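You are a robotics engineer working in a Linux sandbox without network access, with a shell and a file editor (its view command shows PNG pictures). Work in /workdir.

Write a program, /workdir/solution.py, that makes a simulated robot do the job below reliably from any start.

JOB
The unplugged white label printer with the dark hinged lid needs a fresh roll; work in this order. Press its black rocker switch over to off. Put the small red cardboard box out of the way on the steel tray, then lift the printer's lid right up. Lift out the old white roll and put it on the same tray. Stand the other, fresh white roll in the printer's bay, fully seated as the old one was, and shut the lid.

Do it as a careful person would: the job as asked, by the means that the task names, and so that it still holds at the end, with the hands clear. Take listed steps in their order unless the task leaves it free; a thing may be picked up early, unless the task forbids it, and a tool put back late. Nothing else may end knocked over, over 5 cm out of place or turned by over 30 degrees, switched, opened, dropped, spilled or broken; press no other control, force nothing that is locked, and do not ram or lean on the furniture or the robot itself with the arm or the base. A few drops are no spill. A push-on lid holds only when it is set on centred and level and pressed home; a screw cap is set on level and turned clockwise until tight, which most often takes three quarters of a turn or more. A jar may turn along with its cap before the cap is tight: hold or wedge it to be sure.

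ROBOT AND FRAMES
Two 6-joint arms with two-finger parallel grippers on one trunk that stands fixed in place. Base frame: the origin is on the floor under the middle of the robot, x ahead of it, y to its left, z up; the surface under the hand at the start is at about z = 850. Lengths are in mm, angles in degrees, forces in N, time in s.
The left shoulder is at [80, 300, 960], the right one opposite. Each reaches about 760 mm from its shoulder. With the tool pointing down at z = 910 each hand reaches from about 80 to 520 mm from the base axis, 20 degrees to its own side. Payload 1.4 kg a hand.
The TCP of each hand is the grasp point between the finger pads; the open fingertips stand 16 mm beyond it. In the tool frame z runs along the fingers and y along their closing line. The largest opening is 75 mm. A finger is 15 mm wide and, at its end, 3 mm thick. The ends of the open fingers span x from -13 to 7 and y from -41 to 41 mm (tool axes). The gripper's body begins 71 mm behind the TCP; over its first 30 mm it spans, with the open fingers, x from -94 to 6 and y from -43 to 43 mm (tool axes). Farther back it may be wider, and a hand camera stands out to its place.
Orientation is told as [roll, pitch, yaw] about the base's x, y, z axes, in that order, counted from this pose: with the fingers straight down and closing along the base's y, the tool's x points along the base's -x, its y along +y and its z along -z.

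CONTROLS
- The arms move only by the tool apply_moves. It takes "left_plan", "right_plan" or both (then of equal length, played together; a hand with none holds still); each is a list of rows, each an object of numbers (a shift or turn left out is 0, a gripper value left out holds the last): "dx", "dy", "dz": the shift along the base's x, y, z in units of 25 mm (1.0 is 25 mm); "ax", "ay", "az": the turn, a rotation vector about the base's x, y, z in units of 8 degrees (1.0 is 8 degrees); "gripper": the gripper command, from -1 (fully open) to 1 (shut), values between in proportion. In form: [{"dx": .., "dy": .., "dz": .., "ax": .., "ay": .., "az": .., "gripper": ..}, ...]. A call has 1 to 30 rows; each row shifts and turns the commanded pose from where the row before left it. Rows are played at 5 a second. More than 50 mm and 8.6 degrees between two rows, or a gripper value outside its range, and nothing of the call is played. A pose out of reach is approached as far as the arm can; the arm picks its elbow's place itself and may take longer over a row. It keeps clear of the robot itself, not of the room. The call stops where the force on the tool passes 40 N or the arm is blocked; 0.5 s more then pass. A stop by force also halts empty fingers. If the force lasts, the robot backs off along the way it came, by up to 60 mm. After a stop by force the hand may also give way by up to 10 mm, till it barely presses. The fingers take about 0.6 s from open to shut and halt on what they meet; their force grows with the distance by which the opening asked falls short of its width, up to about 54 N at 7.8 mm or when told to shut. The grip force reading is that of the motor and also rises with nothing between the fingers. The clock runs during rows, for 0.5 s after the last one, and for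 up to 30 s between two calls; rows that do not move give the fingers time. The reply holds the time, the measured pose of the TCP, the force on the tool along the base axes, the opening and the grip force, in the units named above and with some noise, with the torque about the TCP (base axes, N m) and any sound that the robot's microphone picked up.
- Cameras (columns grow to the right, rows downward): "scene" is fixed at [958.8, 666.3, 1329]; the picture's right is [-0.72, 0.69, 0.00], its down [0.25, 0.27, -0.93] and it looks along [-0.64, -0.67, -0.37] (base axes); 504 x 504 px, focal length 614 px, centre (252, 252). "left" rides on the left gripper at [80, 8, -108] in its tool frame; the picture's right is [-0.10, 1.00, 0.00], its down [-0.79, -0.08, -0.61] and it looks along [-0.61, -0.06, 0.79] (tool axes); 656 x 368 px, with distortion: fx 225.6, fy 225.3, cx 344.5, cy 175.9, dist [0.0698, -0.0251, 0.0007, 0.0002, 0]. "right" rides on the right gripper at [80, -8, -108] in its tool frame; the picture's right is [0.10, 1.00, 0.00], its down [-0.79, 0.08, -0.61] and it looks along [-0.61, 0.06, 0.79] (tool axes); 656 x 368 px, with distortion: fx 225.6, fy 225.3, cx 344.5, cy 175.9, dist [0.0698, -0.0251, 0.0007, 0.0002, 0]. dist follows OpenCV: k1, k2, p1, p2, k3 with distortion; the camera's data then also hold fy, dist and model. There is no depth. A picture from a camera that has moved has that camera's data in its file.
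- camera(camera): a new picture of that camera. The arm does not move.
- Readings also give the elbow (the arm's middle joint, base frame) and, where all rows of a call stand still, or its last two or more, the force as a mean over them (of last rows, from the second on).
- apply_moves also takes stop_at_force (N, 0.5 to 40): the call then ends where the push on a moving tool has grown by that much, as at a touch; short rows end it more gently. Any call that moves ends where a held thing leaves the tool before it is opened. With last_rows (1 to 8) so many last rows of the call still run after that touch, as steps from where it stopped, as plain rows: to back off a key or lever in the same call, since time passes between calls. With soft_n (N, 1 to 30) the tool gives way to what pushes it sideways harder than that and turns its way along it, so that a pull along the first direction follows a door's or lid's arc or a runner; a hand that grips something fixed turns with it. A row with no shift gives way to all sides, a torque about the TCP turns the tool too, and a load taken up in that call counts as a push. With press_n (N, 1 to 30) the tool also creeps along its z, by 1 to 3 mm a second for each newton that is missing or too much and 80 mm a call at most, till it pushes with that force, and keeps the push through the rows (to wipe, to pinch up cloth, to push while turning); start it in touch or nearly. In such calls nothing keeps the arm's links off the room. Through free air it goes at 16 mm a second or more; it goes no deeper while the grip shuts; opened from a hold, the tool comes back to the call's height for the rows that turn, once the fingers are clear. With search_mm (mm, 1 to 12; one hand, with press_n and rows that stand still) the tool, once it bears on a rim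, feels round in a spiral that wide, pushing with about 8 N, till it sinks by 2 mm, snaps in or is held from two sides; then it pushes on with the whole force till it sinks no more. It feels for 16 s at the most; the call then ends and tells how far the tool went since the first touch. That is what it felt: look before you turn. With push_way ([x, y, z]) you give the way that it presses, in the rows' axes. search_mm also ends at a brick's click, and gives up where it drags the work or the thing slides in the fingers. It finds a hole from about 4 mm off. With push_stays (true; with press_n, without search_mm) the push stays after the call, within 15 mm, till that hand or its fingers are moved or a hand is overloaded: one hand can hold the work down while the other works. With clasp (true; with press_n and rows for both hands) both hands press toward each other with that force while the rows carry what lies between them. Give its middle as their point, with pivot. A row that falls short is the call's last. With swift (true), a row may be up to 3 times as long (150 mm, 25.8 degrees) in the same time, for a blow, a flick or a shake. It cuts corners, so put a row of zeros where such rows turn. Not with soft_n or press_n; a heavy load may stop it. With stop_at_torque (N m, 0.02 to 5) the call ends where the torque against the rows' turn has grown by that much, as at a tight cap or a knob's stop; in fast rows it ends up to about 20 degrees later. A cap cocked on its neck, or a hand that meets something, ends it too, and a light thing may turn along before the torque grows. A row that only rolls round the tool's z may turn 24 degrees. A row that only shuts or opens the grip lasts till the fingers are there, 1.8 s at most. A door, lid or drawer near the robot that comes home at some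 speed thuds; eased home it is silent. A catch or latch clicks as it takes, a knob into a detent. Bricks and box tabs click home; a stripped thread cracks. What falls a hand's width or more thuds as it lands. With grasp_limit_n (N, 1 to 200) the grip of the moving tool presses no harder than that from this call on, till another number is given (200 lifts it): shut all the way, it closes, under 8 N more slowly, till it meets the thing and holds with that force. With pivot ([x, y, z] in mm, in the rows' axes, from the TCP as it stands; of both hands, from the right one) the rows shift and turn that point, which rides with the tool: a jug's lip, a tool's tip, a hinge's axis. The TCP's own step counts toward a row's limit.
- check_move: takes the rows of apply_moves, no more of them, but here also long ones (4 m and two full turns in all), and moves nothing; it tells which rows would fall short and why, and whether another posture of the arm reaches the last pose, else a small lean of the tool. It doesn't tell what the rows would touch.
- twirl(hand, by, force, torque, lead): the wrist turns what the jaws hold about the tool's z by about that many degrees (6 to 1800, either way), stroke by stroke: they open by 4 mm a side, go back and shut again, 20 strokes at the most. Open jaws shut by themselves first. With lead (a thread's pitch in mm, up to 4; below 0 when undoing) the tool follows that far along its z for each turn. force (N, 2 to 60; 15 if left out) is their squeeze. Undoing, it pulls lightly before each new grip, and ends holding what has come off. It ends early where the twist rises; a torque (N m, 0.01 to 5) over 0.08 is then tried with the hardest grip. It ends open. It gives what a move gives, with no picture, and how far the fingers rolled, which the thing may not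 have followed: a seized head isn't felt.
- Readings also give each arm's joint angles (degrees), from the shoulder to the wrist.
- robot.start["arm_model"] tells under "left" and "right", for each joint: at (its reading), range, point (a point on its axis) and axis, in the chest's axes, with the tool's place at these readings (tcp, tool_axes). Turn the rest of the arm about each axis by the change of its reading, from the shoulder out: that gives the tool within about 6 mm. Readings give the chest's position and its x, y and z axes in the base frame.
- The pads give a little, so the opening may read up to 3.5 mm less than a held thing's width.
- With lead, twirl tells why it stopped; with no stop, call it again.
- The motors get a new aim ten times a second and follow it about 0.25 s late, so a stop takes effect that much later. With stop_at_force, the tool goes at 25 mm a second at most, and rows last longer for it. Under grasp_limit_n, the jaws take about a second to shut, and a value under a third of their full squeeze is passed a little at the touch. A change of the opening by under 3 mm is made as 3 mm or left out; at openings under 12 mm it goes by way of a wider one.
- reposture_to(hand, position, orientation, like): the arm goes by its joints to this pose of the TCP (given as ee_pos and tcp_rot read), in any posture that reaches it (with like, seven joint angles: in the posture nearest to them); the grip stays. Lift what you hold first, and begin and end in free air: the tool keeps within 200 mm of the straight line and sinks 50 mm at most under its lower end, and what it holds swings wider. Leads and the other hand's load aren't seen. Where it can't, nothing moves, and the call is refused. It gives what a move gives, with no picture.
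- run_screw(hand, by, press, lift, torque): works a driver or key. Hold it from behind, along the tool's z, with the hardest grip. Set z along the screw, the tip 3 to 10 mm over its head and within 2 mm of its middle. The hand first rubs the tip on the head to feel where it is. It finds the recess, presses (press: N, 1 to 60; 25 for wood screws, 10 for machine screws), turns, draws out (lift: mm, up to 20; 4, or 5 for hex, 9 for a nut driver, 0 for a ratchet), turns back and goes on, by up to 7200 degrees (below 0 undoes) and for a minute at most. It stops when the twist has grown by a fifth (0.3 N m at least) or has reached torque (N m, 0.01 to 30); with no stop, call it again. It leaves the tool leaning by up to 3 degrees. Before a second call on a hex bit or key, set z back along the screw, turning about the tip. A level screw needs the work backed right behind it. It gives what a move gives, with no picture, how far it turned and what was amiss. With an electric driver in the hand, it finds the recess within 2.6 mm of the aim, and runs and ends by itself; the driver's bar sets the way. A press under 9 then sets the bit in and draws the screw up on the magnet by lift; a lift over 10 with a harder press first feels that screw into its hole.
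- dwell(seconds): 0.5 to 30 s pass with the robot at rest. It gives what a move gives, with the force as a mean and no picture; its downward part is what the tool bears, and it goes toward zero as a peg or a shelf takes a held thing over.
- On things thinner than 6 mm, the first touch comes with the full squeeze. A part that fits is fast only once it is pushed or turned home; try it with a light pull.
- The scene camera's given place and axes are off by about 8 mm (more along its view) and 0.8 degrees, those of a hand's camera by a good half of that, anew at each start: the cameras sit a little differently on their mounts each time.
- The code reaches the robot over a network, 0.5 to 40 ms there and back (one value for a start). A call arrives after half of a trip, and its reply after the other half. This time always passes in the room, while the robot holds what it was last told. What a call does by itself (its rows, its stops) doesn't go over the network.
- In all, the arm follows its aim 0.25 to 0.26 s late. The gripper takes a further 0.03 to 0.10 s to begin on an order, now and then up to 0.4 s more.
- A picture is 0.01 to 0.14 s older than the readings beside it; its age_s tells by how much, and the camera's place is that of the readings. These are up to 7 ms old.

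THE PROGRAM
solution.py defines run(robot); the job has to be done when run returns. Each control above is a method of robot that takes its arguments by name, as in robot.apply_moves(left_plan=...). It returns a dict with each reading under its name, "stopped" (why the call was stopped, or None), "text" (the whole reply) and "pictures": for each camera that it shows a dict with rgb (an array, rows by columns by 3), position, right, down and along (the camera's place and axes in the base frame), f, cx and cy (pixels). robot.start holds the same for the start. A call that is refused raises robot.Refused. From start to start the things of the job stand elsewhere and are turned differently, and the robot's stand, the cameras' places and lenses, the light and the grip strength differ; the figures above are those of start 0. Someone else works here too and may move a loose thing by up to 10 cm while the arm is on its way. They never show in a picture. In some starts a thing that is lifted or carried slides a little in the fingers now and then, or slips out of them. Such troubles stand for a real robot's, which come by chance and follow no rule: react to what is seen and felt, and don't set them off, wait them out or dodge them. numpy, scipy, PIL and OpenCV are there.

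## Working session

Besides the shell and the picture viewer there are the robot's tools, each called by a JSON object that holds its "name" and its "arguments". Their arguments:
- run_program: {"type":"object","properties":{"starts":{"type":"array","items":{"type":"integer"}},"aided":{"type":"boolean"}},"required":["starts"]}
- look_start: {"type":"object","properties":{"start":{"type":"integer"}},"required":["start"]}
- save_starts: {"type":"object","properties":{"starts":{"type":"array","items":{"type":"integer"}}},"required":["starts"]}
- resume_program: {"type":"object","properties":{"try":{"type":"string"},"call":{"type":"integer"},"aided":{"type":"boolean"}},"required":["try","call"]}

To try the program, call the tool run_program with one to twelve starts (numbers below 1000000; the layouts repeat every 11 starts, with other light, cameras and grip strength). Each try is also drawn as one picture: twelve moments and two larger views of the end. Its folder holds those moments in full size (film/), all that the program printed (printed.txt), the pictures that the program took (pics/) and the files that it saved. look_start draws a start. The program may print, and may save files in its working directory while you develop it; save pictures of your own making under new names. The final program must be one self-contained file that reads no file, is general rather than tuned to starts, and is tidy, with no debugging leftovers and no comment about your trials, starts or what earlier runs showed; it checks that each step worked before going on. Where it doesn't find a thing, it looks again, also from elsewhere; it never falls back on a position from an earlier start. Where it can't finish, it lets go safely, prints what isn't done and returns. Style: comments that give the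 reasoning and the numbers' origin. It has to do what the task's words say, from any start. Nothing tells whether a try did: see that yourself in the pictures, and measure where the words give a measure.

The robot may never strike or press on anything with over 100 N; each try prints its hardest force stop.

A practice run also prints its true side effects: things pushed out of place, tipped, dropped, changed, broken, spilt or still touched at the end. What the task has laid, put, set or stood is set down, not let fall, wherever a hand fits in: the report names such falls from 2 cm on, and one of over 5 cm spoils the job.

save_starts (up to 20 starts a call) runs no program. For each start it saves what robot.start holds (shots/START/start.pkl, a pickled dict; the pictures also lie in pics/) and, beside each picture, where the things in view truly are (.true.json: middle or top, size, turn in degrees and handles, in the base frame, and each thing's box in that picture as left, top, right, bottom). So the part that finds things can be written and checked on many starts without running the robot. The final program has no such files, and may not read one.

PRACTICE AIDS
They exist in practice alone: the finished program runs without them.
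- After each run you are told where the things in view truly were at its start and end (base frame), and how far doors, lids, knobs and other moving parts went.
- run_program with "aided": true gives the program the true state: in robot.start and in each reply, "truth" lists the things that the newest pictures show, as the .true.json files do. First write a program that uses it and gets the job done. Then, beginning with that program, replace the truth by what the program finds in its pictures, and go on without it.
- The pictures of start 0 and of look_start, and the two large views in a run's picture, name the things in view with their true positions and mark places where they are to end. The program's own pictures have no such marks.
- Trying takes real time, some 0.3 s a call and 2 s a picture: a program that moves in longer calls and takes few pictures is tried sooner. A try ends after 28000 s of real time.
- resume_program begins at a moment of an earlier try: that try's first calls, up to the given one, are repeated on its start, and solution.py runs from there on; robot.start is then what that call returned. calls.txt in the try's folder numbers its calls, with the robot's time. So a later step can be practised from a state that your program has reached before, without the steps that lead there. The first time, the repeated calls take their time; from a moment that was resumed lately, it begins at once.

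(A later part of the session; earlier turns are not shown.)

```bash
cd /workdir/dev; wc -l src/*.py; cat mk.sh; cat drop.py; cat dbg.py; ls ../runs | tail -20
```

```text
  143 src/10_geom.py
   92 src/20_shapes.py
  188 src/30_view.py
  186 src/40_arm.py
  165 src/50_world.py
  208 src/55_find.py
  141 src/58_things.py
  212 src/60_plan.py
  357 src/70_job.py
 1692 total
#!/bin/bash
cd /workdir/dev; cat src/*.py "$@" > ../solution.py


# ---- practice only: let go of the load somewhere on the way ----
RNG=[None]; DROPS={}; MOST={'red box':1,'old roll':1,'fresh roll':1}; SKIP_SWITCH=True; TOPPLE=0.7; FAR=(5,120)
_play=Arm.play
def play(arm,path,width=None,free=True,**k):
    f=sys._getframe(1)
    if RNG[0] is None: RNG[0]=np.random.default_rng(int(abs(arm.robot.start['pictures']['scene']['rgb'].astype(int).sum())))
    if arm.load and f.f_code.co_name=='travel' and DROPS.get(arm.load.name,0)<MOST[arm.load.name] and len(path)>8:
        pts=np.array([at(arm.pose_at(q)) for q in path]); s=np.r_[0,np.cumsum(norm(np.diff(pts,axis=0),axis=1))]
        if s[-1]>100:
            DROPS[arm.load.name]=DROPS.get(arm.load.name,0)+1; w=arm.load.opening; R=RNG[0]
            if 'roll' in arm.load.name and R.random()<TOPPLE:
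                solids=f.f_locals['solids']; c=at(arm.pose@inv(arm.hold),arm.load.middle)
                for _ in range(300):
                    a=R.uniform(0,6.28); T=shift(0,0,R.uniform(8,30))@about(np.array([np.cos(a),np.sin(a),R.uniform(-.5,.5)])*R.uniform(55,85),c)@arm.pose
                    way=np.array([blend(arm.pose,T,t) for t in np.linspace(.2,1,6)])
                    if arm.ease(way).min()>0.2 and room(way,hand_points(75),solids).min()>0 and abs(T[2,1])<.4:
                        arm.line(T); arm.grip(75); arm.line(T@shift(-45*Z)); arm.grip(20); say('TOPPLE',arm.load.name); return False
            n=int(np.searchsorted(s,R.uniform(FAR[0],min(0.75*s[-1],FAR[1]))))
            _send=arm.send
            def send(rows,**o):
                rows=[dict(r) for r in rows]
                for r in rows[n:]: r['gripper']=float(1-2*w/OPEN)
                return _send(rows,**o)
            arm.send=send; _play(arm,path[:n+3],free=False); del arm.send
            arm.grip(20); say('DROP',arm.load.name,pts[min(n,len(pts)-1)]); return False
    return _play(arm,path,width,free,**k)
Arm.play=play
if SKIP_SWITCH: Job.switch_off=lambda job:None


# ---- development hooks ----
import pickle,time,sys
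np.set_printoptions(precision=1,suppress=True,linewidth=200)
LOG=[]; TXT=open('trace.txt','w'); N=[0]; TR={}
def say(*a): print(f'[{N[0]}]',*a,file=TXT,flush=True)
def desc(T):
    z=T[:3,2]; h=np.degrees(np.arctan2(z[1],z[0])); t=np.degrees(np.arccos(np.clip(-z[2],-1,1))); r=rotvec(aimed(h,t).T@T[:3,:3])[2]; return f'{at(T)} h{h:.0f} t{t:.0f} r{r:.0f}'
_vi=View.__init__
def _init(self,p): _vi(self,p); self.pic=p
View.__init__=_init
def wrap(owner,name,after=None,before=None):
    f=owner[name] if isinstance(owner,dict) else getattr(owner,name)
    def g(*a,**k):
        b=before and before(*a,**k); r=f(*a,**k)
        if after: after(r,b,*a,**k)
        return r
    if isinstance(owner,dict): owner[name]=g
    else: setattr(owner,name,g)
def _looked(v,b,job,arm=None):
    W=job.world
    LOG.append(dict(name=f'{len(LOG)} {arm.name if arm else "scene"} {sys._getframe(2).f_code.co_name}',pic={**v.pic,"rgb":np.clip(v.rgb,0,255).astype(np.uint8)},pose=v.pose,open=v.open,P=W.printer,lid=W.lid,tray=W.tray,anchored=v.anchored,hand=arm and arm.name,tool=arm and arm.pose,width=arm and arm.width,
       things={t.name:t.pose for t in W.things},seen=[t.name for t in job.seen],load=arm and arm.load and arm.load.name,hold=arm and arm.hold,call=N[0],truth=TR.get('last'),pre=TR['pre']))
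    say('look',LOG[-1]['name'],'A' if v.anchored else '-',gap(b,inv(W.printer)@arm.pose)[0] if arm else '','P',W.state[:3],*[f'{t.name} {at(t.pose)}'+(f' {yaw_of(t.pose):.0f}' if t.name=='red box' else '') for t in job.seen])
wrap(Job,'look',_looked,lambda job,arm=None:arm and inv(job.world.printer)@arm.pose)
def _sent(r,b,arm,reply):
    t=arm.reply['text'].split('\n'); extra=[l for l in t if l and not l.startswith(('left_','right_','chest','time')) and 'joints allow' not in l]
    if N[0] and (extra or arm.reply['stopped']): say('  reply',arm.name,arm.reply['stopped'],extra,'w',arm.width,'F',arm.force,desc(arm.pose))
wrap(Arm,'read',_sent)
wrap(Arm,'lower',lambda r,b,arm,goal:say('lower',arm.name,f'{r:.1f}',gap(goal,arm.pose)[0],arm.force))
wrap(Arm,'grip',lambda r,b,arm,w,**k:say('grip',arm.name,w,arm.width,gap(b,arm.pose)[0]),lambda arm,w,**k:arm.pose)
wrap(Arm,'settle',lambda r,b,arm,goal,*a:say('settle',arm.name,b,'->',gap(goal,arm.pose)[0],N[0]),lambda arm,goal,*a:gap(goal,arm.pose)[0])
def _line(r,b,arm,goal,*a,**k):
    if sys._getframe(2).f_code.co_name=='lower': say('     step',gap(goal,arm.pose)[0],arm.force)
wrap(Arm,'line',_line)
def _pre(W,arm=None): TR['pre']=dict(state=W.state.copy(),cov=W.cov.copy(),q=arm and arm.q,travelled=arm and arm.travelled,mount=arm and arm.mount,loose=[t.pose for t in W.things])
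wrap(World,'look',None,_pre)
G=globals()
wrap(G,'travel',lambda r,b,arm,goal,*a,**k:say('travel',arm.name,desc(goal),'err',gap(goal,arm.pose)[0],'t',arm.reply['time']))
wrap(G,'plan_move',lambda r,b,w,th,*a:say('plan',th.name,r and (r[0].name,desc(th.pose@r[1]),len(r[2]()))))
wrap(G,'plan_rescue',lambda r,b,w,th,*a:say('plan rescue',th.name,r and (r[0].name,desc(th.pose@r[1]),r[1][:3,1],sorted(set(np.degrees(np.arccos(r[2]()[:,2,2])).round().tolist()))),f'{time.time()-b:.0f}s'),lambda *a:time.time())
wrap(G,'see_fallen',lambda r,b,w,v,th:say('  fallen',th.name,len(v),None if r is None else (at(r,th.middle),r[:3,2]*10),[(t['centre'],t['tilt']) for t in TR.get('last') or [] if t['name'] in('label roll','spare parts box')],f'{time.time()-b:.0f}s'),lambda *a:time.time())
wrap(G,'see_lid',lambda r,b,*a:say('  lid',r[0],round(r[1],2)))
wrap(G,'see_rocker',lambda r,b,*a:say('  rocker',r))
wrap(G,'see_tray',lambda r,b,*a:say('  tray',round(r[0],2),at(r[1]),round(yaw_of(r[1]))))
wrap(G,'see_load',lambda r,b,arm,v:say('  load',round(r.match,2),round(r.count),*gap(arm.pose@inv(arm.hold),r.pose)))
for n in('approach','pick','put','switch_off','swing_lid','bring'): wrap(Job,n,lambda r,b,*a,n=n:say('==',n,r))
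_run=run
class Proxy:
    def __init__(s,r): s.r=r; s.start=r.start; s.Refused=r.Refused
    def __getattr__(s,n):
        def f(**k):
            N[0]+=1; out=getattr(s.r,n)(**k)
            if n=='camera': TR['last']=out.get('truth')
            return out
        return f
def run(robot):
    try: _run(Proxy(robot))
    finally: pickle.dump(LOG,open('log.pkl','wb'))
015_start29
015_start31
015_start41
015_start59
015_start67
015_start777
016_start0
016_start1
016_start2
016_start3
016_start5
016_start6
016_start7
016_start9
017_start0
017_start2
017_start3
017_start6
017_start7
017_start9
```

```bash
cd /workdir/dev; cat src/10_geom.py src/20_shapes.py src/30_view.py
```

```text
import itertools
from functools import partial

import cv2
import numpy as np
from scipy.ndimage import map_coordinates
from scipy.optimize import least_squares
from scipy.spatial import ConvexHull
from scipy.spatial.transform import Rotation

# ---------------------------------------------------------------------------
# Poses are 4x4 matrices; lengths are in mm, angles in degrees.
# ---------------------------------------------------------------------------
X, Y, Z = np.eye(3)
norm = np.linalg.norm
inv = np.linalg.inv


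def pose(rot=None, pos=(0, 0, 0)):
    T = np.eye(4)
    if rot is not None:
        T[:3, :3] = rot
    T[:3, 3] = pos
    return T


def turn(vec):
    return Rotation.from_rotvec(vec, degrees=True).as_matrix()


def rotvec(rot):
    return Rotation.from_matrix(rot).as_rotvec(degrees=True)


def shift(*vec):
    return pose(None, vec[0] if len(vec) == 1 else vec)


def about(vec, pivot):
    """The motion that turns by the rotation vector about the pivot."""
    rot = turn(vec)
    return pose(rot, pivot - rot @ pivot)


def level(pos, yaw=0.0):
    return pose(turn(Z * yaw), pos)


def turns(spot, step=10):
    return np.array([level(spot, yaw) for yaw in range(0, 360, step)])


def yaw_of(T):
    return np.degrees(np.arctan2(T[1, 0], T[0, 0]))


def at(T, points=(0, 0, 0)):
    return np.asarray(points, float) @ T[:3, :3].T + T[:3, 3]


def inside(T, points, half):
    """Whether points lie over the rectangle of these half sizes round pose T."""
    return (abs(at(inv(T), points)[..., :2]) < half).all(-1)


def unit(v):
    return v / norm(v, axis=-1, keepdims=True)


def crosswise(sight):
    """Two unit vectors across a line of sight."""
    side = unit(np.cross(sight, Z + 1e-6 * X))
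    return np.stack([side, np.cross(side, unit(sight))], -2)


def gap(a, b):
    """Shift and rotation vector that take pose a to pose b."""
    return b[:3, 3] - a[:3, 3], rotvec(b[:3, :3] @ a[:3, :3].T)


def blend(a, b, t):
    d, w = gap(a, b)
    return pose(turn(w * t) @ a[:3, :3], at(a) + d * t)


def grid(*axes):
    return np.array(list(itertools.product(*axes)), float)


class Solid:
    """A convex part. Its tint names the channel in which it is brighter than
    what lies round it; a part without a tint only hides others."""

    def __init__(self, corners, tint=None):
        self.corners, self.tint = np.asarray(corners, float), tint
        hull = ConvexHull(self.corners)
        self.faces = hull.equations
        self.planes = np.unique(hull.equations.round(5), axis=0)
        self.edges = np.array([(i, j, *np.delete(hull.simplices[i], k))
                               for i, row in enumerate(hull.neighbors) for k, j in enumerate(row)])

    def moved(self, T):
        return Solid(at(T, self.corners), self.tint)

    def depth(self, points):
        """How far the points lie outside (a lower bound; negative inside)."""
        return (points @ self.planes[:, :3].T + self.planes[:, 3]).max(-1)

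    def outline(self, eye, step):
        """Points on the silhouette, `step` radians apart, each with the
        edge's direction and the way out of the silhouette."""
        front = self.faces[:, :3] @ eye + self.faces[:, 3] > 0
        rim = self.edges[front[self.edges[:, 0]] & ~front[self.edges[:, 1]]]
        out = [np.zeros((0, 9))]
        for a, b in self.corners[rim[:, 2:]]:
            angle = norm(unit(a - eye) - unit(b - eye))
            if angle > 0.4 * step:
                n = max(1, int(angle / step))
                away = unit(np.cross(a - eye, b - eye))
                away *= np.sign(away @ (a - self.corners.mean(0)))
                points = a + np.outer((np.arange(n) + 0.5) / n, b - a)
                out.append(np.c_[points, np.tile(np.r_[unit(b - a), away], (n, 1))])
        return np.vstack(out)

    def hides(self, eye, points):
        """Whether the sight line to each point runs through the part."""
        start = self.planes[:, :3] @ eye + self.planes[:, 3] + 0.3   # grazing lines pass
        slope = (points - eye) @ self.planes[:, :3].T
        t = -start / np.where(abs(slope) < 1e-9, 1e-9, slope)
        enter = np.where(slope < 0, t, 0).max(1)
        leave = np.where(slope >= 0, t, 1).min(1)
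        return np.maximum(enter, 0) < np.minimum(leave, 1)


def block(xs, ys, zs, tint=None, frame=np.eye(4)):
    return Solid(at(frame, grid(xs, ys, zs)), tint)


def drum(radius, zs, tint=None, sides=28):
    angles = np.arange(sides) * 2 * np.pi / sides
    return Solid([(radius * np.cos(a), radius * np.sin(a), z) for a in angles for z in zs], tint)




# ---------------------------------------------------------------------------
# Shapes. The sizes are those of the things themselves, measured in pictures;
# each frame has its origin under the thing's middle, on what it stands on.
# ---------------------------------------------------------------------------
BENCH = 850.0

# The printer's nose points along its -y and the hinge lies at its +y end.
PANEL = pose(turn(X * 32.2), (0, -105, 20.6))   # the sloping front: y up the slope, z out of it
BAY = np.array([0, 55, 59.0])                   # middle of the bay's floor, 68 mm square
HINGE = np.array([0, 103, 82.0])
DECK, BAY_RIM, LID_TOP, LID_OPEN = 56.2, 80.0, 125.0, 100.0
BODY = Solid([(x, y, z) for x in (-60, 60)
              for y, z in ((-105, 17), (-105, 20.6), (-48.4, DECK), (105, DECK), (105, 17))], "white")
HEAD = block((-40, 40), (-7, 12.2), (56, 72.4), "blue")
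WELL = block((-40, 40), (16, 95.5), (56, BAY_RIM), "dark")
PRINT_KEY = block((-3.1, 20), (10.4, 21.7), (1.2, 4.9), "blue", PANEL)
SWITCH = Solid(at(PANEL, np.r_[grid((32.6, 53.2), (8.6, 39.8), (0, 0.5)), grid((35, 50), (12.4, 35), (6.5,))]), "dark")
ROCKER = np.array([42.7, 24.3, 7.3])            # middle of its face on the panel; I below it, O above
PRINTER = [BODY, HEAD, WELL, PRINT_KEY, SWITCH,
           block((-50.8, 14.9), (35.3, 53.3), (0, 0.8), "dark", PANEL),      # display
           block((-12.4, 12.4), (-45.7, -6), (56, 56.7), "dark")]            # label chute
CORD = block((0, 125), (105, 180), (0, 70))                                  # loop and plug, behind the hinge
HOOD = block((-44, 44), (13, 99.5), (82, 124.5), "dark")
TAB = block((-24, 24), (-4.7, 14), (98, 102), "dark")
LID = [HOOD, TAB]

BOX = [block((-34.8, 34.8), (-17.3, 17.3), (0.3, 17.5), "red")]   # 70 x 35 x 18 with soft edges

ROLL_HEIGHT, CORE_RADIUS = 45.6, 11.0
ROLL = [drum(27.2, (0.5, 45), "paper"), drum(CORE_RADIUS, (ROLL_HEIGHT - 0.1, ROLL_HEIGHT + 0.1), "core", 16)]

TRAY_HALF, TRAY_FLOOR, TRAY_RIM = np.array([90, 130.0]), 2.0, 25.0
# The walls are thin; they count as thick as their place is unsure.
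TRAY_WALLS = ([block((s * 94, s * 83), (-134, 134), (0, TRAY_RIM)) for s in (1, -1)]
              + [block((-94, 94), (s * 134, s * 123), (0, TRAY_RIM)) for s in (1, -1)])


def swung(angle):
    """The lid's pose in the printer's frame."""
    return about(-X * angle, HINGE)


def plain(shape, T):
    """The shape at pose T as mere obstacles."""
    return [Solid(at(T, part.corners)) for part in shape]


# A finger's cross-sections in the tool frame, from its tip back: z, the span
# in x, and the span in y counted outward from its pad.
FINGER = [(14, (-5, 6.7), (-0.4, 2.2)), (-14.4, (-27.4, 8.1), (-0.4, 6.2)),
          (-42, (-35, 8.1), (-1.1, 17.7)), (-68, (-80, 8.1), (-1.1, 22))]
TIP = 15.0   # where the fingertips touch, 1 mm beyond their dark outline
OPEN = 75.0
EYE, GAZE = np.array([80, 0, -108.0]), np.array([-0.61, 0, 0.79])   # the hand's camera, roughly


def finger_sections(width, side):
    return [(grid(xs, ys, (z,)) + Y * width / 2) * (1, side, 1) for z, xs, ys in FINGER]


def gripper(width):
    """What the hand's own camera sees of it."""
    parts = [block((-94, 9), (-width / 2 - 33, width / 2 + 33), (-75, -40))]
    for side in (1, -1):
        tip, knee, root, _ = finger_sections(width, side)
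        seam = np.r_[knee + Z, knee - Z]
        parts += [Solid(np.r_[tip, knee], "dark"), Solid(np.r_[knee, root], "dark"),
                  Solid(seam + 0.5 * np.sign(seam - seam.mean(0)))]
    return parts


def tip_corners(rot, width=0.0):
    """The corners of both fingertips, from the TCP, for the tool's axes `rot`."""
    return at(pose(rot), grid((-6, 7), (-width / 2 - 2.5, width / 2 + 2.5), (TIP,)))


def hand_points(width):
    """Points that cover the hand, each with the room it should be given: the
    fingertips are placed to 2 mm, the parts farther back less well."""
    points = []
    for side in (1, -1):
        sections = [np.r_[s, (s[:2] + s[2:]) / 2] for s in finger_sections(width, side)]
        for a, b in zip(sections, sections[1:]):
            points += [a + (b - a) * t for t in (0, 0.25, 0.5, 0.75)]
    points = np.vstack(points)
    fingers = np.c_[points, np.interp(points[:, 2], (-60, TIP), (7, 1.5))]
    body = grid(np.linspace(-94, 6, 6), np.linspace(-43, 43, 5), (-71, -101), (10,))
    wrist = [(-44, 0, z, 50) for z in (-130, -166, -200)]
    camera = [(x, 0, -108, room) for x, room in ((25, 16), (45, 16), (62, 18), (80, 27))]
    return np.vstack([fingers, body, wrist, camera])
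# ---------------------------------------------------------------------------
# Seeing: outlines of known shapes are fitted to the edges of a picture.
# ---------------------------------------------------------------------------
# Each tint is a mix of R, G and B, scaled so that a clear edge of that kind
# has a slope of 1 a pixel or more under the room's yellow light.
TINTS = {"dark": np.array([-0.5, -0.5, 0]) / 9, "white": np.array([1, -0.72, 0.15]) / 4.5,
         "blue": np.array([-1, 0, 1]) / 7, "red": np.array([1, -1.5, 0]) / 9,
         "core": np.array([0, -0.6, -0.4]) / 7, "paper": np.array([1, -0.88, 0.1]) / 2.8}


class View:
    """A picture and the pose of its camera (x right, y down, z along)."""

    def __init__(self, picture):
        self.rgb = picture["rgb"].astype(np.float32)
        self.focal = np.array([picture["f"], picture.get("fy", picture["f"])])
        self.centre = np.array([picture["cx"], picture["cy"]]) - 0.5   # pixel centres are whole numbers here
        self.dist = np.array(picture.get("dist", np.zeros(5)), float)
        axes = np.array([picture["right"], picture["down"], picture["along"]]).T
        self.given = pose(Rotation.from_matrix(axes).as_matrix(), picture["position"])
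        self.pose = self.given
        self.open = np.ones(self.rgb.shape[:2], np.uint8)   # 0 where the own gripper is
        self.others = []                                    # solids that may stand in the way
        self._channels = {}

    def channel(self, tint, blur=0.7):
        if (tint, blur) not in self._channels:
            mixed = self.rgb @ TINTS[tint].astype(np.float32)
            self._channels[tint, blur] = cv2.GaussianBlur(mixed, (0, 0), blur)
        return self._channels[tint, blur]

    def project(self, points):
        """Pixels of points; far outside the picture for what the lens cannot
        see (its polynomial folds back beyond a radius of 1.9)."""
        p = (points - self.pose[:3, 3]) @ self.pose[:3, :3]
        xy = p[..., :2] / np.maximum(p[..., 2:], 1e-3)
        x, y = xy[..., 0], xy[..., 1]
        r2 = np.minimum(x * x + y * y, 3.6)
        k1, k2, p1, p2, k3 = self.dist
        gain = 1 + r2 * (k1 + r2 * (k2 + r2 * k3))
        skew = np.stack([2 * p1 * x * y + p2 * (r2 + 2 * x * x), p1 * (r2 + 2 * y * y) + 2 * p2 * x * y], -1)
        return np.clip((xy * gain[..., None] + skew * (r2 < 3.6)[..., None]) * self.focal + self.centre, -3e3, 3e3)

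    def rays(self, pixels):
        matrix = np.array([[self.focal[0], 0, self.centre[0]], [0, self.focal[1], self.centre[1]], [0, 0, 1]])
        xy = cv2.undistortPoints(np.array(pixels, float).reshape(-1, 1, 2), matrix, self.dist)[:, 0]
        return unit(np.c_[xy, np.ones(len(xy))]) @ self.pose[:3, :3].T

    def cover(self, solids):
        """Masks what the solids hide, with 2 pixels to spare."""
        for solid in solids:
            rim = solid.outline(at(self.pose), 0.03)[:, :3]
            pixels = self.project(np.r_[rim, solid.corners])
            hull = cv2.convexHull(np.rint(pixels).astype(np.int32))
            cv2.fillConvexPoly(self.open, hull, 0)
            cv2.polylines(self.open, [hull], True, 0, 4)

    def on_level(self, pixels, z):
        """Where the pixels' rays meet the height z (10 m off if they never do)."""
        rays, eye = self.rays(pixels), at(self.pose)
        reach = (z - eye[2]) / np.where(abs(rays[:, 2]) < 1e-6, 1e-6, rays[:, 2])
        return eye + rays * np.where(reach > 0, np.minimum(reach, 1e4), 1e4)[:, None]

    def shows(self, pixels):
        h, w = self.open.shape
        u, v = np.rint(pixels).astype(int).T
        inside = (u > 2) & (u < w - 3) & (v > 2) & (v < h - 3)
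        return (inside & (self.open[np.clip(v, 0, h - 1), np.clip(u, 0, w - 1)] > 0)).T

    def sees(self, points):
        seen = self.shows(self.project(points))
        for solid in self.others:
            seen &= ~solid.hides(at(self.pose), points)
        return seen

    def colours(self, points):
        u, v = self.project(points).T
        return np.stack([map_coordinates(self.rgb[..., c], [v, u], order=1, mode="nearest").T for c in range(3)], -1)

    def blobs(self, mask, least):
        """Pixel lists of the mask's patches, the largest first."""
        _, labels, stats, _ = cv2.connectedComponentsWithStats(mask.astype(np.uint8) & self.open)
        areas = stats[:, cv2.CC_STAT_AREA]
        return [np.argwhere(labels == i)[:, ::-1] for i in np.argsort(-areas) if i and areas[i] >= least]


class Outline:
    """The visible edge points of a shape that stands at pose T."""

    def __init__(self, view, shape, T, spacing=3.5):
        eye = at(inv(T), at(view.pose))
        rows, tints = [], []
        for part in shape:
            if part.tint:
                found = part.outline(eye, spacing / view.focal[0])
                for other in shape:
                    if other is not part:
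                        found = found[~other.hides(eye, found[:, :3])]
                rows.append(found)
                tints += [part.tint] * len(found)
        rows = np.vstack(rows)
        points = at(T, rows[:, :3])
        keep = view.sees(points)
        self.view, self.share = view, keep.mean() if len(keep) else 0.0
        self.points, self.tints, rows = points[keep], np.array(tints)[keep], rows[keep]
        self.pixels = view.project(self.points)
        self.along = unit(view.project(self.points + rows[:, 3:6] @ T[:3, :3].T * 0.2) - self.pixels)
        outside = view.project(self.points + rows[:, 6:] @ T[:3, :3].T * 0.2) - self.pixels
        self.normals = self.along[:, ::-1] * (1, -1)
        self.normals *= np.sign((self.normals * outside).sum(1))[:, None]

    def sample(self, pixels, blur):
        """Each point's own channel at pixels[point, ...]."""
        values = np.zeros(pixels.shape[:-1])
        for tint in set(self.tints):
            own = self.tints == tint
            values[own] = map_coordinates(self.view.channel(tint, blur), [pixels[own][..., 1], pixels[own][..., 0]],
                                          order=1, mode="nearest")
        return values

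    def edges(self, reach):
        """Offset (pixels, outward) and strength (0 to 1) of the best edge
        within reach of each point; near edges are preferred."""
        t = np.arange(-reach - 1, reach + 1.1, 0.5)
        line = self.pixels[:, None] + self.normals[:, None] * t[:, None]
        profile = np.mean([self.sample(line + self.along[:, None] * s, 0.7) for s in (-1, 0, 1)], 0)
        slope = (profile[:, :-2] - profile[:, 2:]) * self.view.shows(line[:, 1:-1])
        left, mid, right = slope[:, :-2], slope[:, 1:-1], slope[:, 2:]
        peaks = (mid >= left) & (mid >= right) & (mid > 0)
        best = (peaks * np.sqrt(np.clip(mid, 0, 4)) / (1 + (t[2:-2] / reach) ** 2)).argmax(1)
        pick = np.arange(len(best)), best
        bend = np.minimum(left[pick] - 2 * mid[pick] + right[pick], -1e-6)
        offset = t[2:-2][best] + np.clip(0.25 * (left[pick] - right[pick]) / bend, -0.5, 0.5)
        return offset, np.clip(mid[pick], 0, 1) * peaks[pick]

    def slopes(self, centre):
        """How far (pixels, outward) each point moves for a degree about the centre, or a mm, along each axis."""
        moves = [np.cross(np.radians(a), self.points - centre) for a in (X, Y, Z)] + [X, Y, Z]
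        return np.stack([((self.view.project(self.points + 0.05 * m) - self.pixels) * self.normals).sum(1) / 0.05
                         for m in moves], 1)

    def scores(self, motions, blur, which=slice(None)):
        """How well the outline, or some of its points, lies on edges after each of many motions."""
        moved = np.einsum("mij,nj->nmi", motions[:, :3, :3], self.points) + motions[:, :3, 3]
        pixels = self.view.project(moved)
        step = self.normals[:, None] * blur
        contrast = self.sample(pixels - step, blur) - self.sample(pixels + step, blur)
        return (np.clip(contrast / 2, -0.3, 1) * self.view.shows(pixels))[which].mean(0)


def outlines(views, shape, T, spacing=3.5):
    """The shape's outlines in those pictures that show enough of it."""
    return [line for line in (Outline(view, shape, T, spacing) for view in views) if len(line.points) > 6]


class Fit:
    """A shape's pose, moved till its outline lies on the edges of some pictures.

    The pose may turn about `pivot` and shift, along the base's axes, by about
    `sigma` (3 angles, 3 lengths; or their covariance) from `prior`; `moved` is
    what it did. `match` is the share of the visible outline that was found,
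    `count` the number of those points, `missed` that of the others and `info`
    the pictures' inverse covariance for the six motions."""

    def __init__(self, views, shape, T, sigma, pivot=None, prior=None, reaches=(7, 5, 3, 2, 2)):
        prior = T if prior is None else prior
        local = at(inv(prior), at(prior) if pivot is None else pivot)
        self.pose, self.match, self.count, self.missed, self.share = T, 0.0, 0, 0, 0.0
        stiffness = inv(sigma if np.ndim(sigma) == 2 else np.diag(np.square(sigma, dtype=float)))
        for reach in reaches:
            lines, centre = outlines(views, shape, T), at(T, local)
            if not lines:
                return
            offset, strength = np.hstack([line.edges(reach) for line in lines])
            slopes = np.vstack([line.slopes(centre) for line in lines])
            moved = np.r_[gap(prior, T)[1], centre - at(prior, local)]
            step = np.zeros(6)
            for scale in reach * np.array([0.6, 0.4, 0.3, 0.3]):
                # Neighbouring points err alike, so each counts as 1.5 px of noise.
                weight = strength / (1 + ((offset - slopes @ step) / scale) ** 2) ** 2 / 1.5 ** 2
                self.info = slopes.T @ (slopes * weight[:, None])
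                step = np.linalg.solve(self.info + stiffness, slopes.T @ (weight * offset) - stiffness @ moved)
            T = shift(step[3:]) @ about(step[:3], centre) @ T
        found = (abs(offset - slopes @ step) < 1.2) * np.clip(2 * strength - 0.3, 0, 1)
        self.pose, self.match, self.count, self.share = T, found.mean(), found.sum(), lines[0].share
        self.missed, self.moved = len(found) - self.count, moved + step
```

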